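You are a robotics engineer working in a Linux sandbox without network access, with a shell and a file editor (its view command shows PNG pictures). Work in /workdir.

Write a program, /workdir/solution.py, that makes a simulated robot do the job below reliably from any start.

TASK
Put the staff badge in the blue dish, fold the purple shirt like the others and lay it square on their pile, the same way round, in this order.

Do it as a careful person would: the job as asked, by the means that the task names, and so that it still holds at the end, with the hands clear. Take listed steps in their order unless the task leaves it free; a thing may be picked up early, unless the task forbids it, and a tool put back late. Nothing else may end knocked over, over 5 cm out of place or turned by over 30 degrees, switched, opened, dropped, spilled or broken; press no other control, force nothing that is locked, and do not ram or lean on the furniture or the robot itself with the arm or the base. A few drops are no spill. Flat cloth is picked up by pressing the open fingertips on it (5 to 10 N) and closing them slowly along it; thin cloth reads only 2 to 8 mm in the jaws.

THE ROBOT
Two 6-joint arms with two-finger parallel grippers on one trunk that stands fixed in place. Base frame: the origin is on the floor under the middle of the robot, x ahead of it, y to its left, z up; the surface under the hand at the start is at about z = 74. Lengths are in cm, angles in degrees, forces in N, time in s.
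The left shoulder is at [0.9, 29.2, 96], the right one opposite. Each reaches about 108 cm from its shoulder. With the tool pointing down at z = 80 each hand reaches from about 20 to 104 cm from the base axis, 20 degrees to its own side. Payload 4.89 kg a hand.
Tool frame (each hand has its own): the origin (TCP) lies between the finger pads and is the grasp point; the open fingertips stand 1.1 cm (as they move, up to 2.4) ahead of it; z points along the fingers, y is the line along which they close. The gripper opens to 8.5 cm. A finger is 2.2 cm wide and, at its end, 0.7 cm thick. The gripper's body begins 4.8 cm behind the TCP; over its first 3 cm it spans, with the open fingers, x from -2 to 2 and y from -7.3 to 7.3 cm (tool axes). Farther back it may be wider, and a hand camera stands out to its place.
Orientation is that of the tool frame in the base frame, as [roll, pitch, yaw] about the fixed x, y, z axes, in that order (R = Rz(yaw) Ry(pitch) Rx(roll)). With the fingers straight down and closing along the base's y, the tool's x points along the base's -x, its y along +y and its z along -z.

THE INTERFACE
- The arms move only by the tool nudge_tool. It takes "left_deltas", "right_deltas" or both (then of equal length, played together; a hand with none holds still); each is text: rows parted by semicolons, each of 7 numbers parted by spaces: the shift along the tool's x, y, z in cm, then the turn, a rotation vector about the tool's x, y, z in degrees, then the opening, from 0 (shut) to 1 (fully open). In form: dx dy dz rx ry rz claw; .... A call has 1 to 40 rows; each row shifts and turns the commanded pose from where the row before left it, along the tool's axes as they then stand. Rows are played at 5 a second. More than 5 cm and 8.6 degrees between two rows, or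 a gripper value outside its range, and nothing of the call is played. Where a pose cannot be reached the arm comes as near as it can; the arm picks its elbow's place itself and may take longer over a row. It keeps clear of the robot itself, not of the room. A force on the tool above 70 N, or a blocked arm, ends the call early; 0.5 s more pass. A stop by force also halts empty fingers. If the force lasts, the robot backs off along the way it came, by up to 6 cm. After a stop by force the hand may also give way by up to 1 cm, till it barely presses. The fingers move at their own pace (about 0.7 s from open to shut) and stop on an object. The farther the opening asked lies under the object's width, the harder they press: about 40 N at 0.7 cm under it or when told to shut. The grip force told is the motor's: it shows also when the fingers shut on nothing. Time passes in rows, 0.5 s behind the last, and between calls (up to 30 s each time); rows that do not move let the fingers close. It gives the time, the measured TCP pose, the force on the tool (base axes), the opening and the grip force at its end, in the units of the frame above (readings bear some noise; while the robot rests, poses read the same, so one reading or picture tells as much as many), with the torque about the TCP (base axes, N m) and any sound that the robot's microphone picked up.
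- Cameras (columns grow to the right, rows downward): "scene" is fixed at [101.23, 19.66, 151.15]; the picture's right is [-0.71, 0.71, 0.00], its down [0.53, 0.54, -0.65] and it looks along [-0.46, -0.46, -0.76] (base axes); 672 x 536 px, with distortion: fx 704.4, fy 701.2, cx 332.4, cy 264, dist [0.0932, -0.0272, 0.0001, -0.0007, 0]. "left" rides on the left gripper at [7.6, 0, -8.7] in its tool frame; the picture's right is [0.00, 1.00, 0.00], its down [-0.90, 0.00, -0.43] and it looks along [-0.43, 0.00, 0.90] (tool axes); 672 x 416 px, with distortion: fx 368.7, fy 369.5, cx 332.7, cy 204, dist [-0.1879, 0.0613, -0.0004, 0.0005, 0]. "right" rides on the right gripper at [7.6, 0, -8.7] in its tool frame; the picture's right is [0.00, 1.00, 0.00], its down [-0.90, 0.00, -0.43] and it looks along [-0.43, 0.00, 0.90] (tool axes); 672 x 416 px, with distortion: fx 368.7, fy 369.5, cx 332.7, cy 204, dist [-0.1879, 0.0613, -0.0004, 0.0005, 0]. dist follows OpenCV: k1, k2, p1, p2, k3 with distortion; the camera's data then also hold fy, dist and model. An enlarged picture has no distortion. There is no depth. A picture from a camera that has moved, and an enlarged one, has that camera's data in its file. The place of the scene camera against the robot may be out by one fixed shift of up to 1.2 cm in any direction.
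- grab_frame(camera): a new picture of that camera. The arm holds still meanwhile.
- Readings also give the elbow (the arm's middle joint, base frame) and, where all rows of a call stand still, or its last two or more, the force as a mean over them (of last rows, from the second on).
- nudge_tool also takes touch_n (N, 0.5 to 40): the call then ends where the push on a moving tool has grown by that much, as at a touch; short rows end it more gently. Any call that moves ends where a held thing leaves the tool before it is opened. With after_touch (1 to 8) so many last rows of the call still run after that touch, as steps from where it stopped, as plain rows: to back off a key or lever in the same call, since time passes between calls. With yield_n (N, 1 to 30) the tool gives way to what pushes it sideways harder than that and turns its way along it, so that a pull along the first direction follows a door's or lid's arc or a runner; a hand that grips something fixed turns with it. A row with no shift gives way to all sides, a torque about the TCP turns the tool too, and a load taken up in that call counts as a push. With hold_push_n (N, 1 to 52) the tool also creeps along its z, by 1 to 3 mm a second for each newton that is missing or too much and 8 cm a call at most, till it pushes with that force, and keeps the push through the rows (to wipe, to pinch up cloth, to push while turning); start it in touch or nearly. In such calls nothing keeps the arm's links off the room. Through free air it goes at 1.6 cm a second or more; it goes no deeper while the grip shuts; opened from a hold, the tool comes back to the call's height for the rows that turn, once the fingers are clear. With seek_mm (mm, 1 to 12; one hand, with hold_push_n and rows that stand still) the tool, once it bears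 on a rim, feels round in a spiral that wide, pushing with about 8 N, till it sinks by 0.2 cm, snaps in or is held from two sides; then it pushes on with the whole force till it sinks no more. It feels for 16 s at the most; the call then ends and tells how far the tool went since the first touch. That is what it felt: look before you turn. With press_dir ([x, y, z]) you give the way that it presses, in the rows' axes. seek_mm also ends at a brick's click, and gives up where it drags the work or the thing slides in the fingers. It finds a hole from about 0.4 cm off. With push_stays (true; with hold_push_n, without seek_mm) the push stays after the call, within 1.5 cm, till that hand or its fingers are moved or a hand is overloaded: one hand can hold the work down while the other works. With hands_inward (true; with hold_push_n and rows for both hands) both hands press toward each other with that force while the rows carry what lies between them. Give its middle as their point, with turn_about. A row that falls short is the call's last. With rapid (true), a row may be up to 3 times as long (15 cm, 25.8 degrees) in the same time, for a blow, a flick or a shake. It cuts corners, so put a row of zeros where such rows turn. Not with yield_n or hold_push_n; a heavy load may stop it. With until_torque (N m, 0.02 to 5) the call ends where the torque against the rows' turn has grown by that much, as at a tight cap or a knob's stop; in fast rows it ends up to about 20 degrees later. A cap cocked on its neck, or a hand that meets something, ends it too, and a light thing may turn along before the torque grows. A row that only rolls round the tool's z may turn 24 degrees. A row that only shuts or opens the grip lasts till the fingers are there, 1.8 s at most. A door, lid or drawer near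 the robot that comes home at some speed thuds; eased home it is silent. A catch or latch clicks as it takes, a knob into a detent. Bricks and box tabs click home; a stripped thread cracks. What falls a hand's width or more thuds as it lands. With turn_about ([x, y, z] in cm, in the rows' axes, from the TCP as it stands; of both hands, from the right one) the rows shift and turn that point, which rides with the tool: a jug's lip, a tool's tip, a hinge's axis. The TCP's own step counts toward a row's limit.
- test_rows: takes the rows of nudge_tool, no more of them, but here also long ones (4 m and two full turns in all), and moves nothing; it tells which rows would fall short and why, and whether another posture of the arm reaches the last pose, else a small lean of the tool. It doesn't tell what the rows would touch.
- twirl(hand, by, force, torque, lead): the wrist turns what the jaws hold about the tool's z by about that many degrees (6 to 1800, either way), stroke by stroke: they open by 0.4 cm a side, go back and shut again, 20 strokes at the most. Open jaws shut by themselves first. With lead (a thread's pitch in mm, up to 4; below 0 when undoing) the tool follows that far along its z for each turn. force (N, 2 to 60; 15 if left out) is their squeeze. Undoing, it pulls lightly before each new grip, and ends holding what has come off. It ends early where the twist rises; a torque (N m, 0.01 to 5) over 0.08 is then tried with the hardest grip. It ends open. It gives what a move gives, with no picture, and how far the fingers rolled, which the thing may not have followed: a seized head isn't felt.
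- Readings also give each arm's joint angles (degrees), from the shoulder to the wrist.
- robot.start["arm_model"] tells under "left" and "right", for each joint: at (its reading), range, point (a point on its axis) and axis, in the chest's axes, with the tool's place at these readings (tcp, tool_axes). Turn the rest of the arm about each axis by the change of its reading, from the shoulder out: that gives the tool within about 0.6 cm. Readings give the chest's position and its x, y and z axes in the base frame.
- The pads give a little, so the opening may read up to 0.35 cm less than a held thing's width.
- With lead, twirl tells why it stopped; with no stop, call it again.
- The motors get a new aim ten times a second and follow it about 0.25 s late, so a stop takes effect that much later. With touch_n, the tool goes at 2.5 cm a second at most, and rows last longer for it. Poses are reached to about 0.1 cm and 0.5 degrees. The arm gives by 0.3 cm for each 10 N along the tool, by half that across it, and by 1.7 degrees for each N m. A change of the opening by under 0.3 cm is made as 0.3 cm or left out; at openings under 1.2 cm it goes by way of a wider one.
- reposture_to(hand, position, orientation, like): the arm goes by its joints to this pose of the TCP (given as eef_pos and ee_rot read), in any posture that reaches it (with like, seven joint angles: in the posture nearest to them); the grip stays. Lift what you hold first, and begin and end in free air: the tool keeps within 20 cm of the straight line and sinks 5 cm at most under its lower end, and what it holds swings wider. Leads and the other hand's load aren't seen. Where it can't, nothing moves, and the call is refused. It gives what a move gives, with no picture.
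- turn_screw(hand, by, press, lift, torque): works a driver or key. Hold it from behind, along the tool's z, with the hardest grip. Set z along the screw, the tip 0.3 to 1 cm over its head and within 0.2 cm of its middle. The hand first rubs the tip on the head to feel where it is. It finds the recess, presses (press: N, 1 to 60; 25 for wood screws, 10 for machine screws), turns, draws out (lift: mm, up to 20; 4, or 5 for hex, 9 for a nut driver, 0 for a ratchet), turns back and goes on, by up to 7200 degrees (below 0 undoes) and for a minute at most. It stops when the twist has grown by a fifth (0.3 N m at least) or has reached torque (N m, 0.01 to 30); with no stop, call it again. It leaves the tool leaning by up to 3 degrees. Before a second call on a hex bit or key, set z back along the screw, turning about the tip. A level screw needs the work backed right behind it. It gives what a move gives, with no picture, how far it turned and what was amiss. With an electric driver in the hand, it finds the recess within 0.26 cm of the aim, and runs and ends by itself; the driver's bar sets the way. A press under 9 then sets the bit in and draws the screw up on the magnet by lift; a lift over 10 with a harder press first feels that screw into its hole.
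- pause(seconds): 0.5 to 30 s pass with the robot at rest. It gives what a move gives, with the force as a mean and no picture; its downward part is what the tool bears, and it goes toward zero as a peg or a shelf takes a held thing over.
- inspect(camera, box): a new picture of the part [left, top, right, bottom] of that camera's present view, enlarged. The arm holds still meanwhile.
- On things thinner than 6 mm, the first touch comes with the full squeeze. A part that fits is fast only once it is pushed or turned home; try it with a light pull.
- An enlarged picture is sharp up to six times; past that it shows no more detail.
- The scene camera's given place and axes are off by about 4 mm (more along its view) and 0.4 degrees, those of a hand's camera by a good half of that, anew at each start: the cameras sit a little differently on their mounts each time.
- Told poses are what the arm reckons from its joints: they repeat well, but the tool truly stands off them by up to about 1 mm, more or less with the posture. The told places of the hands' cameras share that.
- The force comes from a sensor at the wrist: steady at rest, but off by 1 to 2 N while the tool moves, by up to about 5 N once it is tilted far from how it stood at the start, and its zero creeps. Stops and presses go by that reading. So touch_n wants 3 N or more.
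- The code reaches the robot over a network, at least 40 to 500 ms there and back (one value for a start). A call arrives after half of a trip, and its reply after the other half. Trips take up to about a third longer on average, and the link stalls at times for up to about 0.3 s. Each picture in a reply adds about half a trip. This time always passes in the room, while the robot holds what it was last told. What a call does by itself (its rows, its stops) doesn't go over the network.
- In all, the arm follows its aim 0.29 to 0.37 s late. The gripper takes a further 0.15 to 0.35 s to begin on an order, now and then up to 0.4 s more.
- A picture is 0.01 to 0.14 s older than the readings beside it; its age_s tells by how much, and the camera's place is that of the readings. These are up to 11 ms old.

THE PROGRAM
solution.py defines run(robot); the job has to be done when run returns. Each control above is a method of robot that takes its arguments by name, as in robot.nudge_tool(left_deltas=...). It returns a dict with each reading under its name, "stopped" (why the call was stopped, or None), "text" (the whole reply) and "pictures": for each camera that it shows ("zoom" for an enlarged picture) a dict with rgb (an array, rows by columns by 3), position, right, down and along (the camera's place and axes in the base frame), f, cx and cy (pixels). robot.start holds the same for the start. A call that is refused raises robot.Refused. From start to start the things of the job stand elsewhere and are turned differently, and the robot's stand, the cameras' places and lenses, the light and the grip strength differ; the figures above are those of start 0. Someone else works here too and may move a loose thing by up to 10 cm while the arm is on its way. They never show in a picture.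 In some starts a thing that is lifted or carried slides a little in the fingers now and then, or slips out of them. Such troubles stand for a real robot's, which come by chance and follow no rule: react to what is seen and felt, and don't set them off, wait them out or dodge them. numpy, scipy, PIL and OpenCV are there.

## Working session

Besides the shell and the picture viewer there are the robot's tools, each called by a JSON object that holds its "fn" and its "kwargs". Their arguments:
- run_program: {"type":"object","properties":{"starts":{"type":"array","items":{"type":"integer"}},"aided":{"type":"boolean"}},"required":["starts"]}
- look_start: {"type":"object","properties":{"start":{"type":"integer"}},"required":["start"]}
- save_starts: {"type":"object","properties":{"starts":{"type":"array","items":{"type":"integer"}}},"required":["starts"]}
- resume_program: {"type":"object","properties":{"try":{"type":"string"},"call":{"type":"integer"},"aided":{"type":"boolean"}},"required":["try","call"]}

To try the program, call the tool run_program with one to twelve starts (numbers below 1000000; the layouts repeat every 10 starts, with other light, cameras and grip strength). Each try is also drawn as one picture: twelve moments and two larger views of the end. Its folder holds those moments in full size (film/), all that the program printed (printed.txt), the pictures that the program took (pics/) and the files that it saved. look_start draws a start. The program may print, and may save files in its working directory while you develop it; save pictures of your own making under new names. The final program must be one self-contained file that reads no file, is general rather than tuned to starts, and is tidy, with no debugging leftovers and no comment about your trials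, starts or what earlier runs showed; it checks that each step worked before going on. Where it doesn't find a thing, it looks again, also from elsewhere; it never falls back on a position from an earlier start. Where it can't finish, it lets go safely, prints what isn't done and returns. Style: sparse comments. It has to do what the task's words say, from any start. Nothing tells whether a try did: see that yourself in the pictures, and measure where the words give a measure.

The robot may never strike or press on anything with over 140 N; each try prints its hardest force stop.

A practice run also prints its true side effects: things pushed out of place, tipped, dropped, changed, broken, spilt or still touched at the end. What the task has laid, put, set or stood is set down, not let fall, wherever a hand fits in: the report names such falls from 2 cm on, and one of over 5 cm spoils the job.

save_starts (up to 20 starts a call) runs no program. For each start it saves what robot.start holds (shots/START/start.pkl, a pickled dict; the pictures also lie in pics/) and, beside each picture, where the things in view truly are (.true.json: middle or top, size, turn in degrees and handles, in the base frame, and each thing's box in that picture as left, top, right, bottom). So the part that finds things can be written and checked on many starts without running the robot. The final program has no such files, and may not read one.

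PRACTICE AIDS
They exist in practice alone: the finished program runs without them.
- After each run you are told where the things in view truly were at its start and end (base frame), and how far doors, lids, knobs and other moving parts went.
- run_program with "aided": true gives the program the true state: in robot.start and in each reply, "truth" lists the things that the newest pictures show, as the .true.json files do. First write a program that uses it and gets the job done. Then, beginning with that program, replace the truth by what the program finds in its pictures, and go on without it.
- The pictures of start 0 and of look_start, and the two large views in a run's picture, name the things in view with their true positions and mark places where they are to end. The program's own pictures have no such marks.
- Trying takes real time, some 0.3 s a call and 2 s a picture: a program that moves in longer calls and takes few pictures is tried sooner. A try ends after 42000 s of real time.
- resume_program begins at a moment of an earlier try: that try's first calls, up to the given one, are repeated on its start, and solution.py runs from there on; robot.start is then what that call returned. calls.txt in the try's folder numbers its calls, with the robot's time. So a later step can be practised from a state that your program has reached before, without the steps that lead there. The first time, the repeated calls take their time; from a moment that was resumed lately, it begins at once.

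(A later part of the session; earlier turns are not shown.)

```bash
cd /workdir/dev; cat job.py
```

```text
INSET = 3.0
SHIRT = 71.3
COLLAR_OUT = 10.6
DEEP = 0
DROP_HALF = 19
SPAN = 25.8
LEAN = 0


def need(condition, otherwise):
    if not condition:
        raise Trouble(otherwise)


def first(candidates, score):
    """The first candidate that scores above zero, or else the best."""
    best, top = None, -math.inf
    for candidate in candidates:
        value = score(candidate)
        if value > 0:
            return candidate
        if value > top:
            best, top = candidate, value
    return best


def together(*paths):
    """Joins lists of legs so that they are played side by side."""
    return [{k: v for leg in legs for k, v in leg.items()} for legs in itertools.zip_longest(*paths, fillvalue={})]


def within(inner, outer, slack):
    """Whether one rectangle lies inside another."""
    for axis, size in ((outer.yaw, outer.long), (outer.yaw + 90, outer.short)):
        a = math.radians(inner.yaw - axis)
        half = (inner.long * abs(math.cos(a)) + inner.short * abs(math.sin(a))) / 2
        if abs((inner.mid - outer.mid) @ along(axis)[:2]) + half > size / 2 + slack:
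            return False
    return True


class Job(Rig):
    def note(self, *what):
        pass

    def clear(self, hand, *poses):
        return min(margin(hand, pose, self.wall) for pose in poses)

    def lookout(self, hand, shift=0.0):
        y = SIDE[hand] * 21 + shift
        return (*aim(vec(52, y, 136), vec(88, y, 74)), JAW)

    def overhead(self, hand, x, y, height=50):
        """A view down on a spot of the table, from as near above it as the arm allows."""
        views = (aim(vec(x - back, y, self.table + height), vec(x + 5, y, self.table)) for back in range(14, 42, 2))
        return (*first(views, lambda pose: self.clear(hand, pose) - 1), JAW)

    def survey(self):
        """Finds the pile, the table's limits and its height."""
        for shift in (0, 14, min(0, self.pos["right"][1] + 21) / 2):
            self.go({h: self.lookout(h, shift) for h in HANDS})
            pics = [self.look(h) for h in HANDS]
            piles, heaps = zip(*(find_garments(p, 74) for p in pics))
            pile = piles[0] or piles[1]
            heap = heaps[0] if heaps[1] is None else heaps[1]
            if pile and heap is not None:
                break
        else:
            raise Trouble("the pile or the loose shirt is not in sight")
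        self.pile_top = match_height(pics, pile.mid, 11, np.arange(68, 90, 0.25))[0]
        v, top = find_table(pics[0], self.pile_top - 3, heap)
        free = v.depth(top) * (np.hypot(v.x - 6, v.y - 42) < 86) * (v.y < pile.mid[1]) * (v.y > heap[1])
        spot = vec(*v.best(free), self.pile_top + 0.5)
        self.go({"left": tips(spot + 8 * UP, down())}, {"left": tips(spot, down())})
        need(self.go({"left": tips(spot - 12 * UP, down())}, step=0.4, touch_n=4), "the table was not felt")
        self.table = self.tip("left")[2] + 0.03 * self.force("left")[2]
        self.edge, end = table_limits(*find_table(pics[1], self.table, heap))
        self.wall = end - 0.3
        self.feel_edge(spot[1])
        self.go({"left": (self.pos["left"] + vec(-2, 0, 20),)}, {"left": self.overhead("left", *pile.mid, 54)})
        pic = self.look("left")
        self.pile_top = match_height([pics[0], pic], pile.mid, 11, self.pile_top + np.arange(-2, 2, 0.1))[0] + 0.1
        v = TopView(pic, self.pile_top, around(pile.mid, 26))
        self.pile = v.squared(v.blobs(v.cloth, 300)[0])
        self.width_wanted, self.length_wanted = self.pile.short + 1.3, self.pile.long + 1.3
        self.beside_pile = self.pile.mid[1] - self.pile.short / 2 - 0.7
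        self.heap = heap
        self.note("survey", self.table, self.edge, self.wall, self.pile_top, self.pile, heap)
        return pics

    def feel_edge(self, y):
        front = vec(self.edge - 4, y, self.table)
        self.go({"left": (self.pos["left"] + 8 * UP,)}, *({"left": tips(front + z * UP, down())} for z in (8, -2)))
        need(self.go({"left": (self.pos["left"] + 6 * AHEAD,)}, step=0.3, touch_n=3.5), "the table's edge was not felt")
        self.note("edge", self.edge)
        self.edge = self.tip("left")[0] + 1.1
        self.go({"left": (self.pos["left"] - 1.5 * AHEAD,)})

    def bench(self):
        return (self.edge + 0.5, self.edge + 55), (self.wall, self.beside_pile)

    def near(self, point, half=17):
        (x0, x1), ys = around(point, half)
        return (max(x0, self.edge - 0.5), x1), ys

    def find_small_things(self, pics):
        """The badge and the dish; looks afresh, and from elsewhere, while one is missing."""
        badge = dish = None
        for shift in (None, 0, -8, 10):
            if shift is not None:
                self.go({"right": (self.pos["right"] + UP * max(0, self.table + 22 - self.pos["right"][2]),)},
                        {"right": self.lookout("right", max(shift, self.wall + 46))})
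                pics = [self.look(c) for c in ("scene", "left", "right")]
            for pic in reversed(pics):
                badge = badge or find_badge(pic, self.table + 0.8, self.bench(), plain=bool(shift))
                dish = dish or find_dish(pic, self.table, self.bench())
            if badge and dish:
                return badge, dish
        raise Trouble("the badge or the dish is not in sight")

    def over_dish(self, dish, lean):
        """The badge goes across the dish, the fingers leaning toward the wall to keep the wrist off it."""
        heading = (dish.yaw + 90) % 180 - 180
        at = vec(*dish.mid, self.table + 1.3)
        if lean > 0:
            options = [facing(heading, lean + more, 180) for more in (0, 4, 8, 12)]
        else:
            options = [facing(heading, more - lean) for more in (0, 4, 8)]
        return first((tips(at, r, 3.4) for r in options), lambda pose: self.clear("right", pose))

    def badge_grip(self, badge, dish):
        """A leaning grip that suits both the badge and the dish."""
        def pose(lean, heading):
            return tips(vec(*badge.mid, self.table + 0.95), facing(heading, abs(lean), 180 * (lean > 0)), 3.4)

        options = [(sign * lean, badge.yaw + half) for sign in (1, -1) for lean in (30, 36, 20) for half in (0, 180)]
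        lean, heading = first(options, lambda o: min(
            self.clear("right", pose(*o), gaze(pose(*o)[1], vec(*badge.mid, self.table), 27)),
            1 + self.clear("right", self.over_dish(dish, o[0])) - 10 * abs(
                abs(self.over_dish(dish, o[0])[1][2, 2]) - math.cos(math.radians(o[0])))))
        return pose(lean, heading), lean

    def close_look(self, finder, z, thing, pose, rise=0.2):
        """Looks at a thing from near, and follows it if it has been moved."""
        for _ in range(3):
            view = gaze(pose(thing)[1], vec(*thing.mid, self.table), 27, rise)
            if self.go({"right": view}):
                return None, None
            pic = self.look("right")
            seen = finder(pic, z, self.near(thing.mid))
            if seen is None or np.linalg.norm(seen.mid - thing.mid) < 3:
                return seen, pic
            thing = seen
        return None, None

    def take_badge(self, badge, dish):
        self.go({"right": (*gaze(self.badge_grip(badge, dish)[0][1], vec(*badge.mid, self.table), 27), 6.5)})
        badge, _ = self.close_look(lambda *a: find_badge(*a) or find_badge(*a, plain=True), self.table + 0.9, badge,
                                   lambda b: self.badge_grip(b, dish)[0])
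        if badge is None:
            return None
        (p, r, _), lean = self.badge_grip(badge, dish)
        self.note("badge", badge, lean)
        self.go({"right": (p + 8 * UP, r, 5.8 if within(badge, dish, 3) else 6.5)}, {"right": (p + 2.5 * UP,)})
        if self.go({"right": (p,)}, step=0.5, touch_n=7) and self.pos["right"][2] > p[2] + 1.2:
            return None
        self.go({"right": (None, None, 0.8)})
        return lean if 1.2 < self.width("right") < 4.2 else None

    def put_badge(self, dish, lean):
        """Gives the dish once the badge has been let go in it."""
        def held():
            return self.pos["right"] + self.rot["right"][:, 2] * reach(3.4)

        r = self.over_dish(dish, lean)[1]
        lane = vec(min(held()[0], self.edge + 10), (held()[1] + dish.mid[1]) / 2, self.table + 10)
        if self.go({"right": (self.pos["right"] + 5 * UP,), "step": 2.5}, {"right": tips(lane, r, 3.4)[:2]}):
            return None
        seen, pic = self.close_look(find_dish, self.table, dish, lambda d: self.over_dish(d, lean), 0.29)
        if seen is None and self.width("right") > 1.2:
            seen = next(filter(None, (find_dish(self.look(c), self.table, self.bench()) for c in ("left", "scene"))), None)
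            seen = dish if seen is None or np.linalg.norm(seen.mid - dish.mid) < 2.5 else seen
        if self.width("right") < 1.2:
            return None
        p, r, _ = self.over_dish(seen, lean)
        if pic:
            way, top = along(seen.yaw + 90), held() + 0.65 * UP
            p = p - way * np.clip((find_band(pic, top) - top) @ way, -1.5, 1.5)
        self.note("dish", seen, p)
        if self.go({"right": (p + 7 * UP, r)}, {"right": (p + 2.4 * UP,)}):
            return None
        self.go({"right": (p - UP,)}, step=0.4, touch_n=4)
        self.go({"right": (None, None, self.width("right") + 1.2)})
        self.go({"right": (self.pos["right"] + 4 * UP,), "step": 2}, {"right": (*gaze(r, vec(*seen.mid, self.table), 27), JAW)})
        return seen

    def stow_badge(self, pics):
        for _ in range(6):
            badge, self.dish = self.find_small_things(pics)
            lean = self.take_badge(badge, self.dish)
            dish = self.put_badge(self.dish, lean) if lean else None
            pics = []
            if dish:
                pic = self.look("right")
                self.dish = find_dish(pic, self.table, self.near(dish.mid)) or dish
                badge = find_badge(pic, self.table + 1.3, self.near(dish.mid), plain=True)
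                self.note("placed", badge, self.dish)
                if badge and within(badge, self.dish, -0.2):
                    return
            else:
                self.go({"right": (None, None, 6.5)})
        raise Trouble("the badge is not in the dish")

    def holding(self, *hands):
        return all(0.06 < self.width(h) < 2.2 for h in hands)

    def carry(self, *legs, **options):
        """Moves with the cloth in both hands, and makes sure that it stays there."""
        stopped = self.go(*legs, **options)
        need(not stopped and self.holding(*HANDS), "the shirt slipped or snagged")

    def pinch(self, grips, opening=4.5, lift=0.0):
        """Presses open fingertips on cloth and shuts them; grips maps a hand to a spot and an orientation."""
        low = {h: tips(vec(*spot, self.table + 0.3 + lift), r, opening) for h, (spot, r) in grips.items()}
        self.go({h: (p + 12 * UP, r, w) for h, (p, r, w) in low.items()}, {h: (p + 3 * UP,) for h, (p, _, _) in low.items()})
        self.go(low, step=0.5, touch_n=11)
        self.go({h: (self.pos[h] + 0.15 * UP, None, 0.0) for h in grips})
        return self.holding(*grips)

    def pick_shirt(self):
        self.go({"right": (self.pos["right"] + vec(0, 6, 6),)},
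                {"right": self.overhead("right", self.heap[0] - 3, max(self.heap[1] + 8, self.wall + 26))})
        v = TopView(self.look("right"), self.table + 1.5, self.bench())
        blob = v.blobs(v.opened(v.cloth, 0.5), 150)[0]
        spots = find_lobe(v, blob)
        spot = spots[0] + 1.3 * unit(spots[0] - v.points(blob).mean(0))
        self.note("lobes", spots, spot)
        self.go({"left": self.watch("left", 30)})
        return self.pinch({"right": (spot, down())})

    def hang_axis(self, holder):
        return vec(66, SIDE[holder] * 10 + 3)

    def watch(self, hand, bearing):
        r = facing(-SIDE[hand] * bearing, 60)
        eye = vec(*self.hang_axis(OTHER[hand]), self.table + 43) - 38 * along(-SIDE[hand] * bearing)
        return eye - r @ CAM_AT, r, JAW

    def hang(self, hand):
        """Lifts the shirt clear and gives the ends that hang lowest."""
        other, axis = OTHER[hand], self.hang_axis(hand)
        stopped = self.go({hand: (self.pos[hand] + vec(-5, 0, 35), facing(-SIDE[hand] * 20, 30)), other: self.watch(other, 80)},
                          {hand: tips(vec(*axis, self.table + 96), facing(-SIDE[hand] * 20, 90)), other: self.watch(other, 104)},
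                          {"rows": 3})
        if stopped or not self.holding(hand):
            return []
        pics = [self.look(other)]
        for bearing in (82, 60):
            self.go({other: self.watch(other, bearing)})
            pics.append(self.look(other))
        ends = hanging_ends(pics, axis)
        self.note("tips", ends)
        return ends

    def catch(self, hand, end):
        """Takes a hanging end in the air, one finger going between it and the rest."""
        r, across = facing(end.heading, 60), along(end.heading + 90)
        p = end.point + 3.6 * UP + 0.7 * along(end.heading)
        self.go({hand: (p - 11 * r[:, 2] - 8 * along(end.heading), r, JAW)}, {hand: (p - 11 * r[:, 2] - 2 * along(end.heading),)})
        v = SideView(self.look(hand), end.point, end.heading)
        i = min(v.ends(), key=lambda k: np.linalg.norm(v.point(k) - end.point), default=None)
        if i is not None and np.linalg.norm(v.point(i) - end.point) < 4:
            sides = np.clip(v.s[v.lobe(i, 3.0)], v.s[i] - 3.2, v.s[i] + 3.2)
            out = np.sign((end.point[:2] - self.hang_axis(OTHER[hand])) @ across[:2])
            p = p + across * out * max(sides.mean() * out, (sides * out).min() + JAW / 2 - 0.9)
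            self.note("catch", v.point(i), sides, p)
        self.go({hand: (p - 7 * r[:, 2],)}, {hand: (p,)}, step=3)
        self.go({hand: (p + 0.4 * r[:, 2], None, 0.0)}, {"rows": 4})
        return self.holding(hand)

    def pair(self, x, z, half, rots, **leg):
        """A leg for both hands, their fingertips side by side; z counts from the table."""
        return {**{h: tips(vec(x, self.lane + SIDE[h] * half, self.table + z), rots[h]) for h in HANDS}, **leg}

    def leaning(self, lean, spots, roll=0.0):
        """Both hands leaned ahead, each turned aside as far as the given places need."""
        def score(hand, r):
            return self.clear(hand, *(tips(vec(x, self.lane + SIDE[hand] * half, self.table + z), r) for x, z, half in spots))

        return {h: first((facing(heading, lean, -SIDE[h] * roll) for heading in (0, -10, -20, 10, -30, -40, 20)),
                         lambda r: score(h, r)) for h in HANDS}

    def take_cuffs(self):
        need(self.pick_shirt(), "the shirt could not be picked up")
        ends = self.hang("right")
        lobes = [e for e in ends[1:] if e.point[2] < ends[0].point[2] + 15]
        need(lobes, "no cuff hangs free")
        need(self.catch("left", max(lobes, key=lambda e: np.linalg.norm((e.point - ends[0].point)[:2]))), "no cuff was caught")
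< truncated lines 301-319 >
...r(e + 19, 36.5, half, rots),
                   self.pair(e + 32.5, 25, half - 1, low), self.pair(e + 31, 7, DROP_HALF, low), step=3.5)
        self.go({h: (self.pos[h] + 0.5 * UP, None, 5.0) for h in HANDS}, {h: (self.pos[h] + 2 * UP,) for h in HANDS} | {"rows": 3},
                {h: (self.pos[h] + vec(-6, 0, 16),) for h in HANDS})
        self.choose_lane()

    def front_pictures(self, hands):
        targets = {h: vec(self.edge, self.lane + SIDE[h] * 15, self.table) for h in hands}
        self.go({h: (*aim(t + vec(-24, SIDE[h] * 5, 26), t, -SIDE[h] * LEFT), JAW) for h, t in targets.items()})
        return {h: self.look(h) for h in hands}

    def lip(self, pic):
        return SideView(pic, vec(self.edge - 1.5, self.lane), 0, (self.table - 25, self.table))

    def overhang(self, pic, y):
        """How much cloth hangs over the front edge at y; below zero where it ends short of the edge."""
        v = self.lip(pic)
        hang = self.table + 0.6 - np.median(v.low[abs(self.lane + v.s - y) < 1.2])
        if hang < 1.0:
            top = TopView(pic, self.table, ((self.edge - 2, self.edge + 12), (y - 1, y + 1)))
            hang = self.edge - top.x[top.cloth].min(initial=self.edge + 12)
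        return hang

    def hem_corners(self, hands):
        """For each hand the y of a spot inside its hem corner, and the overhang there."""
        corners = {}
        for h, pic in self.front_pictures(hands).items():
            v = self.lip(pic)
            end = (SIDE[h] * v.s[v.low < self.table - 0.6]).max(initial=0)
            y = self.lane + SIDE[h] * ((end if end > 17 else 22) - INSET)
            corners[h] = y, self.overhang(pic, y)
        return corners

    def shift_hem(self, corners):
        """Pulls hem corners along the table until a finger's length hangs over the edge."""
        self.go({h: (self.pos[h] + vec(8, 0, 4),) for h in corners})
        self.pinch({h: (vec(self.edge + 3 - min(hang, 0), y), down()) for h, (y, hang) in corners.items()}, 4.0)
        self.go({h: (self.pos[h] + UP,) for h in corners},
                {h: (self.pos[h] + vec(hang - 4.2, 0, 1),) for h, (_, hang) in corners.items()}, step=2)
        self.let_go(corners)

    def let_go(self, hands, opening=3.0, back=8.0):
        self.go({h: (self.pos[h] - 0.3 * self.rot[h][:, 2], None, opening) for h in hands},
                {**{h: (self.pos[h] - 1.2 * self.rot[h][:, 2],) for h in hands}, "rows": 3},
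                {h: (self.pos[h] - back * self.rot[h][:, 2],) for h in hands})

    def hook(self, hand, y, hang, roll):
        """Legs that hook one finger under cloth that hangs over the edge and lift it as the jaws shut."""
        def poses(r):
            normal = r[:, 1] * np.sign(r[2, 1])
            deep = np.clip(hang + 1.3, 4.2, JAW * normal[2] - 0.6)
            face = -0.6 - 1.1 * abs(r[0, 0])
            lower = [(-6, 3, JAW), (-5, -deep, JAW), (face + 1.9, -deep, JAW), (face + 1.7, -3.9, JAW),
                     (face, -3.0, JAW), (face, -1.2, JAW / 2), (face, 0.4, 0)]
            return [tips(vec(self.edge + x, y, self.table + z) + normal * w / 2, r, w) for x, z, w in lower]

        options = (facing(heading, lean, roll) for lean in (70, 65, 60, 55) for heading in (0, -10, -20, -30, -40, -50))
        path = first(map(poses, options), lambda p: self.clear(hand, *p))
        paces = ({}, {}, {"step": 3}, {"step": 1.5}, {"rows": 2}, {"rows": 3}, {"rows": 3})
        return [{hand: pose, **pace} for pose, pace in zip(path, paces)] + [{"rows": 3}]

    def take_hem(self):
        """Gives how far inside the hem the hands hold it."""
        for tries_left in range(4, -1, -1):
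            corners = self.hem_corners(HANDS)
            self.note("hem", corners)
            hangs = [hang for _, hang in corners.values()]
            need(min(hangs) > -10 and max(hangs) < 16, "the hem does not lie at the table's edge")
            if min(hangs) < 1.6 or max(hangs) > (6.5 if tries_left > 2 else 7.2):
                self.shift_hem(corners)
                continue
            stopped = self.go(*together(*(self.hook(h, *c, -SIDE[h] * 90) for h, c in corners.items())))
            self.note("edge grasp")
            if not stopped and self.holding(*HANDS):
                return np.mean(hangs) - 0.6
            self.let_go(HANDS, 6.0, 12)
        raise Trouble("the hem could not be taken")

    def lay_face_down(self, depth):
        """From the hem: lays the shirt chest down, the shoulders over the front edge, and folds the hem up to them."""
        e = self.edge
        self.half = half = (self.tip("left")[1] - self.tip("right")[1]) / 2
        length = SHIRT - depth - COLLAR_OUT
        self.fold = fold = e - COLLAR_OUT + self.length_wanted
        panel = e + length - fold - 4.4
        rots = self.leaning(60, [(e - 6, length, half), (e + 4, 68, half), (fold + 4.5, panel + 4, half), (e + 24, 46, half)], 90)
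        low = self.leaning(55, [(fold - panel, 2, half), (fold - 8, 14, half)], 90)
        self.carry({h: (self.pos[h] + vec(1, 0, 8),) for h in HANDS}, self.pair(e + 10, 30, half, rots), self.pair(e + 4, 68, half, rots))
        self.note("hem hang")
        brush = [self.pair(e - 7, length - 1 - DEEP, half, rots), self.pair(e + 10, length - 1 - DEEP, half, rots),
                 self.pair(e + 10, length - 1.6, half, rots)] if DEEP else [self.pair(e - 6, length - 1, half, rots, step=3), self.pair(e + 5, length - 1, half, rots)]
        self.carry(self.pair(e - 6, 66, half, rots, step=2.5), *brush, step=3.5)
        self.note("edge contact")
        self.carry(*(self.pair(e + length - lag(z, 7), z, half, rots) for z in (48, 38)),
                   self.pair(fold + 4.5, panel + 4, half, rots),
                   *(self.pair(fold - panel + lag(z), z, half, low if z < 16 else rots) for z in (panel - 2, 14, 7, 1.8)), step=3.5)
        self.note("hem laid")
        self.let_go(HANDS)

    def reaching(self, hand, point, yaw, tilt, side, opening=0.0, toward=None, least=0):
        """The pose down(yaw, tilt, side) at a point, leaned and turned back as far as the arm's reach and wrist need."""
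        def score(pose):
            return self.clear(hand, pose) - 0.8 - 99 * (yaw > 90 and posture(hand, *pose[:2])[0][5] * SIDE[hand] < -60)

        if toward is None:
            toward = math.degrees(math.atan2(point[1] - SIDE[hand] * 42, point[0] - 6))
        return first((tips(point, turn(along(toward - 90), lean) @ down(yaw - less, tilt, side), opening)
                      for lean in range(least, 75, 3) for less in range(0, 50 if yaw > 90 else 1, 3)), score)

    def outline(self, pic, far):
        """A picture of the doubled shirt's left part, its mask, and the y of its left edge for each x."""
        v = TopView(pic, self.table + 1, ((self.edge - 1, far), (self.lane - 9, self.beside_pile - 1.2)))
        blobs = v.blobs(v.opened(v.cloth, 0.5), 100)
        need(blobs, "the doubled shirt is not in sight")
        return v, blobs[0], np.where(blobs[0], v.y, self.lane).max(1)

    def look_at_fold(self):
        """Measures the cross fold; gives the y of its left end, and the point that sticks out farthest to the left."""
        self.go({"right": self.overhead("right", self.fold - 14, self.lane + 10, 42)})
        v, mask, rim = self.outline(self.look("right"), self.fold + 10)
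        fold = np.median(np.where(mask, v.x, 0).max(0)[abs(v.y[0] - self.lane) < 9]) - 0.2
        need(abs(fold - self.fold) < 4, "the cross fold is out of place")
        self.fold, x = fold, v.x[:, 0]
        i = np.argmax(rim * (x > self.edge) - 999 * (x <= self.edge))
        return np.median(rim[abs(x - fold + 2.6) < 1.5]), vec(x[i], rim[i])

    def edge_pinch(self, hand, x, rim, depth, yaw, tilt, side=-90):
        """The pose for a pinch across the left edge, the outer fingertip pressing on the table."""
        opening = (depth + 1.0) / math.cos(math.radians(tilt))
        spot = vec(x, min(rim + 1.0, self.beside_pile - 2.4) - (depth + 1.0) / 2, self.table)
        r = self.reaching(hand, spot + UP, yaw, tilt, side, opening, 0)[1]
        return tips(spot + UP * (1.1 * abs(r[2, 0]) + opening / 2 * abs(r[2, 1]) - 0.2), r, opening)

    def press_and_shut(self, poses):
        self.go(poses, step=0.5, touch_n=12)
        self.note("pressed")
        self.go({h: (self.pos[h] + 0.15 * UP, None, 0.0) for h in poses})

    def fold_left_side(self):
        """The left hand takes the shoulder, the right hand the far corner, and both carry the side over."""
        crease = self.lane + self.width_wanted / 2
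        pic = self.front_pictures(["left"])["left"]
        spots = [(self.lane + u, self.overhang(pic, self.lane + u)) for u in np.arange(18.5, 22.1, 0.5)]
        shoulder = min(spots, key=lambda s: abs(s[1] - 4.5) + 0.4 * abs(s[0] - self.lane - 20.5))
        self.note("overhangs", [self.overhang(pic, self.lane + u) for u in (0, 4, 7, 10, 14, 17, 20, 23, 26)], shoulder)
        self.go({"left": (self.pos["left"] + vec(0, 16, 0),)})
        rim = self.look_at_fold()[0]
        p, r, opening = pose = self.edge_pinch("right", self.fold - 2.4, rim, 3.0, 0, 6)
        self.note("rim", rim - self.lane, self.fold - self.edge)
        self.go(*together([{"right": (p + 12 * UP, r, opening)}, {"right": (p + 3 * UP,)}], self.hook("left", *shoulder, 90)))
        self.press_and_shut({"right": pose})
        self.note("corner")
        need(self.holding(*HANDS), "the side could not be taken")

        def arc(hand, inside, angle):
            x, y, _ = self.tip(hand)
            radius, a = y - inside - crease, math.radians(angle)
            return vec(x, crease + radius * math.cos(a), self.table + radius * math.sin(a) + 0.8 + angle / 120)

        self.carry(*({"right": self.reaching("right", arc("right", 1.2, angle), -angle / 12, 0.28 * angle, 75, toward=0),
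                      "left": tips(arc("left", 0, angle), self.rot["left"] @ turn(UP, angle))}
                     for angle in (45, 90, 135, 180)), step=2.5, most=14)
        self.note("folded")
        self.let_go(HANDS, 2.5)
        self.go({"right": (self.pos["right"] + 12 * UP,), "left": (self.pos["left"] + vec(-8, 20, 12),)})

    def tuck_sleeve(self):
        """Turns the sleeve inward if it lies across the crease; gives the crease's y."""
        for tries_left in (2, 1, 0):
            far, (x, y) = self.look_at_fold()
            crease = max(far, self.lane + self.width_wanted / 2)
            self.note("outline", far - self.lane, x - self.edge, y - self.lane, self.fold - self.edge)
            if y < crease + 1.7 or not tries_left:
                return far
            spot = vec(max(x + 1, self.edge + 2.8), min(max(crease + 1.6, y - 2.2), self.beside_pile - 2.5))
            held = self.pinch({"right": (spot, down(90))}, 4.5)
            self.note("sleeve")
            if held and self.width("right") < 0.75:
                self.go(*({"right": tips(vec(spot[0] + 1, y, self.table + z), down(90))}
                          for y, z in ((crease - 3, 7), (crease - 11, 9), (crease - 18, 3.5))), step=3)
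            self.let_go(["right"], 4.0)

    def take_crease(self, far):
        """Pinches the crease's far end, draws the shoulder onto the table by it, and pinches the near end."""
        p, r, w = pose = self.edge_pinch("right", self.fold - 2.4, far, 4.2, 168, 14)
        self.go({"right": (p + vec(-3, -4, 12), r, w)}, {"right": (p + 4 * UP,)})
        self.press_and_shut({"right": pose})
        need(self.holding("right"), "the crease could not be taken")
        end = vec(self.edge + self.length_wanted - 4.1, self.tip("right")[1], self.table + 3)
        x = end[0] - SPAN
        r = self.edge_pinch("left", x, far, 4.4, 166, 19, -66)[1]
        self.go({"right": (self.pos["right"] + 1.5 * UP,)}, {"right": self.reaching("right", end, 168, 18, 90, toward=0), "step": 2},
                {"left": (*gaze(r, vec(x, far, self.table), 29), 6.0)}, most=14)
        v, mask, rim = self.outline(self.look("left"), x + 12)
        near = np.median(rim[abs(v.x[:, 0] - x) < 1.5])
        self.note("drawn", far - self.lane, near - self.lane, np.where(mask, v.x, 999).min(0)[abs(v.y[0] - near + 3) < 1].mean() - self.edge, x - self.edge)
        p, r, w = pose = self.edge_pinch("left", x, near, 4.4, 166, 19, -66)
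        self.go({"left": (p + 4 * UP, r, w)})
        self.press_and_shut({"left": pose})
        self.note("crease")
        need(self.holding(*HANDS), "the crease could not be taken")

    def drape_on_pile(self):
        """Swings the shirt round by its crease and drapes it on the pile, which makes the second side fold."""
        pile, depth, width = self.pile, 3.4, self.width_wanted
        span = np.linalg.norm((self.tip("left") - self.tip("right"))[:2]) - 0.5
        start = (self.tip("left") + self.tip("right")) / 2
        ahead, left = along(pile.yaw), along(pile.yaw + 90)
        end = vec(*pile.mid, self.pile_top) + (span / 2 + 2.5 - pile.long / 2) * ahead + (width / 2 - depth) * left

        def both(mid, heading, tilts=None):
            spread = 14 + 18 * abs(math.cos(math.radians(heading)))
            yaw = max(heading - 20, pile.yaw)
            return {h: self.reaching(h, mid + SIDE[h] * span / 2 * along(heading), yaw, tilt, -SIDE[h] * 90,
                                     least=LEAN * (h == "left" and heading < 20))
                    for h, tilt in zip(HANDS, tilts or (spread, spread))}

        high = self.pile_top + 51
        body = width - 1.6
        side = self.half + INSET + width / 2 - 2.4
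        landing = 2 * body - side - 4
        over = end - (landing - 2) * left
        self.carry({h: (self.pos[h] + vec(0, -3, 6),) for h in HANDS}, both(start + vec(-4, -8, 18), 180, (30, 20)),
                   both(start + vec(-9, -11, 36), 170), step=3.5, most=11)
        self.note("lifted")
        swing = vec(self.edge + 8, self.lane + 10, high)
        self.carry(*(both(swing + (vec(*over[:2], high) - swing) * (1 - h / 180) ** 2, h) for h in (140, 105, 70, 35)),
                   both(vec(*over[:2], high), pile.yaw), {"rows": 2}, step=4, most=12)
        self.note("swung")
        path = [(landing, side + 1), (body + 3, body + 3), (body - 2, body - 2.5)]
        legs = [both(end - u * left + z * UP, pile.yaw) for u, z in path]
        for u, z in ((16, 15.5), (9, 8.5), (4, 4.5), (0, 2.3)):
            legs.append(both(end - u * left + z * UP, pile.yaw, (32, 10 + z)))
        self.carry(*legs, step=2.5, most=12)
        self.note("draped")
        p, back = dict(self.pos), -self.rot["left"][:, 2]
        self.go({"left": (p["left"] + 0.3 * UP, None, 3.5), "right": (p["right"], None, 4.0)}, {"rows": 2},
                {"left": (p["left"] + 1.5 * back + vec(0, 0.7, 0),), "right": (p["right"] + vec(0, 1, 1),), "rows": 3},
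                {"left": (p["left"] + 4 * back + vec(0, 2.5, -0.5),), "right": (p["right"] + vec(-1, 1.5, 4),), "rows": 3},
                {"left": (p["left"] + 6 * back + vec(-3, 3, 9),), "right": (p["right"] + vec(-7, -3, 14),)})
```

```bash
cd /workdir/dev; cat vis.py; cat hook.py x1.py
```

```text
def project(pic, points):
    d = np.asarray(points, float) - pic["position"]
    depth = d @ pic["along"]
    x, y = (d @ pic[k] / np.maximum(depth, 1e-3) for k in ("right", "down"))
    r2 = x * x + y * y
    k1, k2, p1, p2, k3 = pic.get("dist", (0,) * 5)
    gain = 1 + r2 * (k1 + r2 * (k2 + r2 * k3))
    u = pic["f"] * (x * gain + 2 * p1 * x * y + p2 * (r2 + 2 * x * x)) + pic["cx"]
    v = pic.get("fy", pic["f"]) * (y * gain + p1 * (r2 + 2 * y * y) + 2 * p2 * x * y) + pic["cy"]
    return np.where(((depth > 0.5) & (r2 < 1.9))[..., None], np.stack([u, v], -1), -1e3)


def rays(pic, pixels):
    lens = np.array([[pic["f"], 0, pic["cx"]], [0, pic.get("fy", pic["f"]), pic["cy"]], [0, 0, 1]])
    flat = cv2.undistortPoints(np.asarray(pixels, float).reshape(-1, 1, 2), lens, vec(*pic.get("dist", (0,) * 5)))[:, 0]
    d = flat[:, :1] * pic["right"] + flat[:, 1:] * pic["down"] + pic["along"]
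    return d / np.linalg.norm(d, axis=1, keepdims=True)


def colours(pic):
    """Per pixel: log red/green, log blue/green, log brightness, and 1 where the fingers don't hide the view."""
    if "colours" not in pic:
        c = np.log(cv2.GaussianBlur(np.asarray(pic["rgb"], np.float32), (0, 0), 0.7) + 6)
        a, b, light = c[..., 0] - c[..., 1], c[..., 2] - c[..., 1], c.mean(-1)
        dull = (abs(a) < 0.2) & (abs(b) < 0.2) & (a - b < 0.3)
        dull[:225] = False
        parts, _ = ndimage.label(ndimage.binary_opening(dull, iterations=2))
        low = parts[-4]
        fingers = ndimage.binary_dilation(np.isin(parts, low[low > 0]), iterations=3) & pic.get("on_hand", False)
        pic["colours"] = np.dstack([a, b, light, ~fingers]).astype(np.float32)
    return pic["colours"]


def purple(c):
    return (c[..., 0] > 0.12) & (c[..., 1] > 0.22)


def disc(radius):
    n = int(round(radius))
    return cv2.getStructuringElement(cv2.MORPH_ELLIPSE, (2 * n + 1, 2 * n + 1))


class TopView:
    """A picture laid flat on a level plane; rows run along x and columns along y."""

    def __init__(self, pic, z, box, scale=4):
        self.pic, self.z, self.scale = pic, z, scale
        self.x, self.y = np.meshgrid(*(np.arange(lo, hi, 1 / scale) for lo, hi in box), indexing="ij")
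        uv = project(pic, np.dstack([self.x, self.y, np.full_like(self.x, z)])).astype(np.float32)
        c = cv2.remap(colours(pic), uv[..., 0], uv[..., 1], cv2.INTER_LINEAR)
        self.a, self.b, self.light = c[..., 0], c[..., 1], c[..., 2]
        self.seen = c[..., 3] > 0.9
        self.cloth = purple(c) & self.seen

    def opened(self, mask, cm):
        return cv2.morphologyEx(mask.astype(np.uint8), cv2.MORPH_OPEN, disc(cm * self.scale)) > 0

    def closed(self, mask, cm):
        return cv2.morphologyEx(mask.astype(np.uint8), cv2.MORPH_CLOSE, disc(cm * self.scale)) > 0

    def depth(self, mask):
        return ndimage.distance_transform_edt(mask) / self.scale

    def area(self, mask):
        return mask.sum() / self.scale ** 2

    def points(self, mask):
        return np.column_stack([self.x[mask], self.y[mask]])

    def best(self, score):
        i = np.unravel_index(np.argmax(score), score.shape)
        return vec(self.x[i], self.y[i])

    def blobs(self, mask, least, most=1e9):
        """Filled regions within an area range, the largest first."""
        parts, _ = ndimage.label(ndimage.binary_fill_holes(mask))
        sizes = np.bincount(parts.ravel())[1:] / self.scale ** 2
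        return [parts == i + 1 for i in np.argsort(-sizes) if least <= sizes[i] <= most]

    def whole(self, mask):
        rim = ndimage.binary_dilation(mask, iterations=2)
        return self.seen[rim].mean() > 0.995 and not (rim[[0, -1]].any() or rim[:, [0, -1]].any())

    def box(self, mask):
        """The tightest rectangle round a region; its yaw is that of the longer side."""
        mid, (p, q), angle = cv2.minAreaRect(self.points(mask).astype(np.float32))
        yaw = (angle + (0 if p >= q else 90) + 90) % 180 - 90
        long, short = max(p, q), min(p, q)
        return Box(vec(*mid), long, short, yaw, self.area(mask) / max(long * short, 1e-6))

    def squared(self, mask):
        """A folded shirt's rectangle, turned as its two sides run."""
        b, points = self.box(mask), self.points(mask)
        mid, yaw = b.mid, b.yaw
        for _ in range(2):
            axes = np.array([along(yaw)[:2], along(yaw + 90)[:2]])
            s, t = axes @ (points - mid).T
            marks = np.linspace(-0.4, 0.33, 12) * b.long
            sides = np.array([np.percentile(t[abs(s - m) < 0.6], (0, 100)) for m in marks])
            slope, offset = np.polyfit(marks, sides.mean(1), 1)
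            mid, yaw = mid + vec((s.min() + s.max()) / 2, offset) @ axes, yaw + math.degrees(slope)
        return Box(mid, np.ptp(s), np.median(np.diff(sides)), yaw, b.fill)


Box = namedtuple("Box", "mid long short yaw fill")
ROOM = ((35, 125), (-100, 80))


def around(point, half):
    return (point[0] - half, point[0] + half), (point[1] - half, point[1] + half)


def find_dish(pic, table, box):
    v = TopView(pic, table + 1.8, box, 4 if box[1][1] - box[1][0] > 40 else 10)
    blue = v.closed((v.a < 0.02) & (v.b > 0.3) & (v.b > 0.55 + 0.15 * v.a) & v.seen, 0.6)
    for blob in v.blobs(v.opened(ndimage.binary_fill_holes(blue), 1.0), 60, 190):
        b = v.box(blob)
        if b.fill > 0.8 and b.long < 2 * b.short and v.whole(blob):
            return b


def find_badge(pic, z, box, plain=False):
    """The white block with a green band, its middle at height z."""
    v = TopView(pic, z, box, 5 if box[1][1] - box[1][0] > 40 else 12)
    green = (v.a < -0.12) & (v.b < 0.12) & v.seen
    warmth = v.a - v.b
    wood = (warmth > 0.3) & (v.a > 0.05) & v.seen
    if not wood.any():
        return None
    white = (abs(v.a) < 0.2) & (v.b < 0.27) & (warmth < np.median(warmth[wood]) - 0.26) & v.seen
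    white &= v.light > np.median(v.light[wood]) + 0.1
    found = []
    for blob in v.blobs(v.opened(ndimage.binary_fill_holes(v.closed(green | white, 0.35)), 0.6), 8, 42):
        b = v.box(blob)
        if b.fill > 0.72 and 4.2 < b.long < 8.5 and b.short < 5.8 and (0.03 < green[blob].mean() < 0.5 or plain):
            found.append(b)
    return min(found, key=lambda b: abs(b.long / b.short - 1.6) / 4 - b.fill, default=None)


def find_band(pic, point):
    """The middle of the green band on a badge that is held about a point."""
    v = TopView(pic, point[2], around(point, 5), 12)
    bands = v.blobs(v.closed((v.a < -0.2) & (v.b < 0.05), 0.3), 2, 9)
    return vec(*v.box(bands[0]).mid, point[2]) if bands else point


def find_table(pic, z, sample):
    """The table top's mask, by its colour next to a point on it."""
    v = TopView(pic, z, ROOM)
    near = (np.hypot(v.x - sample[0], v.y - sample[1]) < 22) & v.seen & ~v.cloth
    a, b = np.median(v.a[near]), np.median(v.b[near])
    top = v.opened((v.a > 0.4 * a) & (v.b < 0.62 * b) & (v.b > b - 0.35) & v.seen, 0.5)
    return v, max(v.blobs(top, 0), key=lambda m: (m & near).sum()) & top


def table_limits(v, top):
    """Where the table's front edge and its right end are."""
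    cols = np.flatnonzero(top.sum(0) > 5 * v.scale)
    first = top[:, cols].argmax(0)
    clear = v.seen[np.maximum(first - 4, 0), cols]
    edge = np.percentile(v.x[first[clear], 0], 35)
    rows = np.flatnonzero((v.x[:, 0] > edge + 3) & (v.x[:, 0] < edge + 25) & top.any(1))
    return edge, np.percentile(v.y[0, top[rows].argmax(1)], 15)


def find_garments(pic, table):
    """The pile's rectangle and the middle of the loose shirt."""
    v = TopView(pic, table + 3, ROOM, 3)
    pile = heap = None
    for blob in v.blobs(v.opened(v.cloth, 0.7), 150):
        b = v.box(blob)
        if b.fill > 0.87 and v.whole(blob):
            pile = pile or b
        elif heap is None and b.fill < 0.84:
            heap = v.points(blob).mean(0)
    return pile, heap


def match_height(pics, mid, half, heights):
    """The height at which two pictures agree best about a patch."""
    scores = []
    for z in heights:
        views = [TopView(p, z, around(mid, half), 3) for p in pics]
        both = views[0].seen & views[1].seen
        marks = [(v.light - cv2.GaussianBlur(v.light, (0, 0), 8))[both] for v in views]
        scores.append(np.corrcoef(*marks)[0, 1] if both.sum() > 200 else -1)
    return heights[int(np.argmax(scores))], max(scores)


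def find_lobe(v, blob):
    """The middle of the nearest part that sticks out of a heap."""
    bulk = v.opened(blob, 0.62 * v.depth(blob).max())
    depth = v.depth(blob)
    lobes = v.blobs(v.opened(blob & ~bulk, 1.0), 14)
    spots = [v.points(m & (depth > min(2.6, depth[m].max() - 0.4))).mean(0) for m in lobes]
    return sorted(spots, key=lambda p: p[0])


class SideView:
    """A picture laid on an upright plane through a spot; low is the lower outline of the cloth in it."""

    def __init__(self, pic, spot, heading=None, heights=(60, 175)):
        self.eye, self.spot = pic["position"], vec(*spot[:2], 0)
        self.across = unit(np.cross(UP, self.spot - self.eye)) if heading is None else along(heading + 90)
        self.s, self.z = np.arange(-32, 32, 0.25), np.arange(*heights, 0.25)
        uv = project(pic, self.spot + self.s[:, None, None] * self.across + self.z[:, None] * UP).astype(np.float32)
        c = cv2.remap(colours(pic), uv[..., 0], uv[..., 1], cv2.INTER_LINEAR)
        self.seen = c[..., 3] > 0.9
        parts, count = ndimage.label(ndimage.binary_opening(purple(c) & self.seen))
        weight = ndimage.sum(np.ones_like(parts) * (self.z - self.z[0]), parts, range(1, count + 2))
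        self.cloth = parts == 1 + np.argmax(weight)
        self.low = np.where(self.cloth.any(1), self.z[self.cloth.argmax(1)], np.inf)

    def point(self, i):
        return self.spot + self.s[i] * self.across + self.low[i] * UP

    def ray(self, i):
        return unit(self.point(i) - self.eye)

    def lobe(self, i, rise):
        """The first and last column of the lobe that ends in column i, up to a height above its end."""
        runs, _ = ndimage.label(self.low <= self.low[i] + rise)
        return np.flatnonzero(runs == runs[i])[[0, -1]]

    def free(self, i):
        """How far up the lobe hangs apart from the rest."""
        return min(self.low[max(i - 22, 0):i + 1].max(), self.low[i:i + 23].max(), self.low[i] + 9) - self.low[i]

    def ends(self):
        """The columns in which the outline points down."""
        found = []
        for i in np.flatnonzero((self.low == ndimage.minimum_filter1d(self.low, 13)) & np.isfinite(self.low)):
            a, b = np.clip(self.lobe(i, 0.3), i - 6, i + 6)
            if self.seen[i, max(self.cloth[i].argmax() - 3, 0)] and all(abs((a + b) // 2 - k) > 7 for k in found):
                found.append((a + b) // 2)
        return found


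End = namedtuple("End", "point free heading")


def hanging_ends(pics, axis):
    """The ends of a hanging cloth that several pictures share, the lowest first, each with its clearest view."""
    views = [SideView(p, axis) for p in pics]
    matches = []
    for columns in itertools.product(*(v.ends() + [None] for v in views)):
        used = [(v, i) for v, i in zip(views, columns) if i is not None]
        if len(used) > 1:
            sides = [(np.eye(3) - np.outer(v.ray(i), v.ray(i)), v.eye) for v, i in used]
            point = np.linalg.solve(sum(m for m, _ in sides), sum(m @ eye for m, eye in sides))
            miss = max(np.linalg.norm(m @ (point - eye)) for m, eye in sides)
            if miss < 0.35 * len(used) + 0.3 and np.linalg.norm(point[:2] - axis) < 20:
                matches.append((miss - 2 * len(used), point, used))
    ends, taken = [], []
    for _, point, used in sorted(matches, key=lambda m: m[0]):
        if not any(u in taken for u in used):
            taken += used
            v, i = max(used, key=lambda u: u[0].free(u[1]))
            ends.append(End(point, v.free(i), math.degrees(math.atan2(*v.ray(i)[1::-1]))))
    return sorted(ends, key=lambda e: e.point[2])


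import os, re, time, pickle
T0 = time.time()
np.set_printoptions(precision=1, suppress=True, linewidth=200)
def fmt(v):
    if isinstance(v, (float, np.floating)): return "%.1f" % v
    if isinstance(v, dict): return "{" + ", ".join("%s:%s" % (k, fmt(x)) for k, x in v.items()) + "}"
    if isinstance(v, (list, tuple, np.ndarray)): return "(" + " ".join(fmt(x) for x in v) + ")"
    return str(v)
NUM = re.findall(r"start(\d+)", os.getcwd())
NUM = int(NUM[-1]) if NUM else -1
KEEP = ("table", "edge", "wall", "pile_top", "pile", "heap", "dish", "lane", "half", "fold", "width_wanted", "length_wanted", "beside_pile")
def skeleton(hand, p, r):
    m = vec(1, -SIDE[hand], 1); base = vec(6, -42, 96)
    q = np.radians(posture(hand, p, r)[0])
    out, across = along(math.degrees(q[0])), along(math.degrees(q[0]) + 90)
    z = r[:, 2] * m; w2 = p * m - 24.2 * z
    el = base + 42.5 * (math.sin(q[1]) * out + math.cos(q[1]) * UP)
    w1 = w2 - 10 * unit(np.cross(z, across)) - 13.4 * across
    w1b = w1 + 13.4 * across
    segs = [("upper", base + 13.8 * across, el + 13.8 * across, 5.5), ("elbow", el - 4 * across, el + 16 * across, 6), ("fore", el, w1, 4.2),
            ("w1", w1 - 2 * across, w1b, 4.5), ("w2", w1b + 0.3 * (w1b - w2), w2, 4.5), ("w3", w2 - 3 * z, p * m - 10 * z, 4.5)]
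    segs = [(n, a * m, b * m, k) for n, a, b, k in segs]
    return segs + [("jaw", p + r @ (0, -5, -6), p + r @ (0, 5, -6), 2.5), ("fing", p + r @ (0, 0, -6), p + r @ (0, 0, 2), 2), ("cam", p + r @ (4, 0, -10), p + r @ (10, 0, -10), 2.8)]
def gap(L, R):
    t = np.linspace(0, 1, 9)[:, None]
    A, B = skeleton("left", *L[:2]), skeleton("right", *R[:2])
    return min((np.linalg.norm((a + t * (b - a))[:, None] - (c + t * (d - c))[None], axis=2).min() - k - l, n, m) for n, a, b, k in A for m, c, d, l in B)
class Dev(Job):
    calls = 0
    check = False
    def note(self, *what):
        s = " | ".join("%s %s w%.2f F%s" % (h[0], fmt(self.tip(h)), self.width(h), fmt(self.force(h))) for h in HANDS)
        print("#%d t%.0f r%.0f" % (self.calls, self.last["t"], time.time() - T0), " ".join(fmt(w) for w in what), "||", s, flush=True)
        if what[0] in self.snap:
            self.look("scene"); self.shirt()
    snap = ()
    def shirt(self):
        for t in self.truth:
            if t["name"] == "purple work shirt":
                print("    true own", fmt(t["own_corners"]), "neck", fmt(t["neck"]), "top", t["top_z"], flush=True)
                return t
    def look(self, camera):
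        self.calls += 1
        r = self.robot.grab_frame(camera=camera)
        self.truth = r.get("truth", [])
        pic = dict(r["pictures"][camera], on_hand=camera != "scene")
        return {**pic, **{k: vec(*pic[k]) for k in ("position", "right", "down", "along")}}
    slow = 0
    def take(self, reply):
        now = time.time()
        if hasattr(self, "t_last"):
            self.calls += 1
            if now - self.t_last > 330: print("    SLOW #%d %.0f s" % (self.calls, now - self.t_last))
        self.t_last = now
        Job.take(self, reply)
    def go(self, *legs, step=4.5, spin=8.0, **options):
        path = self.plan(legs, step, spin)
        for h, poses in path.items():
            m = [margin(h, p, getattr(self, "wall", -58.5)) for p in poses]
            if min(m) < -0.7:
                i = int(np.argmin(m)); q, sp, rt = posture(h, *poses[i][:2])
                print("    WARN #%d" % self.calls, h, "row %d/%d m %.1f" % (i, len(m), m[i]), fmt(poses[i][0]), fmt(q), "spare %.1f right %.1f" % (sp, rt))
        if self.check:
            n = max(map(len, path.values()))
            g = [gap(*(path[h][i] if h in path else (self.pos[h], self.rot[h]) for h in HANDS)) for i in range(n)]
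            i = min(range(n), key=lambda k: g[k][0])
            if g[i][0] < 3: print("    WARN #%d near row %d/%d" % (self.calls, i, n), fmt(g[i]))
        out = Job.go(self, *legs, step=step, spin=spin, **options)
        if out and "as was asked" not in out: print("    STOP #%d" % self.calls, out[:110])
        elif not out:
            for h, poses in path.items():
                if np.linalg.norm(poses[-1][0] - self.pos[h]) > 0.9: print("    SHORT #%d" % self.calls, h, fmt(poses[-1][0]), fmt(self.pos[h]))
        return out
    def save(self):
        pickle.dump({k: (tuple(getattr(self, k)) if k in ("pile", "dish") else getattr(self, k)) for k in KEEP if hasattr(self, k)}, open("/workdir/tmp/state_%d.pkl" % NUM, "wb"))
    def load(self):
        for k, v in pickle.load(open("/workdir/tmp/state_%d.pkl" % NUM, "rb")).items():
            setattr(self, k, Box(*v) if k in ("pile", "dish") else v)
    def pile_views(self):
        self.go({"right": (vec(58, -25, 105), down(), JAW)})
        self.go({"left": self.overhead("left", *self.pile.mid, 50)})
        self.look("left"); t = self.shirt(); print("    final", t and {k: t[k] for k in t if k in ("centre", "size", "yaw", "top_z")}, "pile", fmt(tuple(self.pile)))
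        m = vec(*self.pile.mid, self.pile_top)
        self.go({"left": (*aim(m + vec(-16, 22, 44), m + vec(2, 0, 0)), JAW), "right": (*aim(m + vec(-28, -36, 17), m + vec(0, 0, 0), LEFT), JAW)})
        self.look("right")
        self.go({"right": (vec(58, -25, 105), down(), JAW)})
        self.go({"left": (*aim(m + vec(-40, 6, 14), m + vec(0, 0, 0), -LEFT), JAW)})
        self.look("left")
    def peek(self):
        self.go({"right": self.overhead("right", self.edge + 12, self.lane, 44)})
        self.look("right")
    def top_views(self):
        e = self.edge
        self.go({h: self.overhead(h, e + 14, self.lane + SIDE[h] * 15, 52) for h in HANDS})
        pics = {h: self.look(h) for h in HANDS}
        self.shirt()
        return pics


def run(robot):
    globals().update(VARIANT.get(NUM, {}))
    print("variant", VARIANT.get(NUM))
    j = Dev(robot)
    j.snap = ("hem hang", "edge contact", "hem laid", "corner", "folded", "sleeve", "drawn", "crease", "lifted", "swung", "draped")
    try:
        j.stow_badge(j.survey())
        j.choose_lane(); j.save(); print("lane", j.lane)
        j.take_cuffs(); j.lay_hem()
        j.lay_face_down(j.take_hem())
        j.save()
        j.fold_left_side(); j.save(); j.take_crease(j.tuck_sleeve()); j.drape_on_pile()
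        j.pile_views()
    except Trouble as t:
        print("TROUBLE", t); j.look("scene"); j.shirt()
    j.note("end")

def V(deep, half, span, lean): return dict(DEEP=deep, DROP_HALF=half, SPAN=span, LEAN=lean)
VARIANT = {40: V(0, 19, 25.8, 0), 41: V(14, 19, 25.8, 15), 42: V(14, 19, 26.8, 0), 43: V(0, 13, 26.8, 15), 44: V(14, 13, 25.8, 0),
           45: V(14, 19, 26.8, 15), 46: V(0, 13, 25.8, 15), 47: V(0, 19, 26.8, 0), 48: V(14, 13, 26.8, 15), 49: V(14, 19, 25.8, 0)}
```

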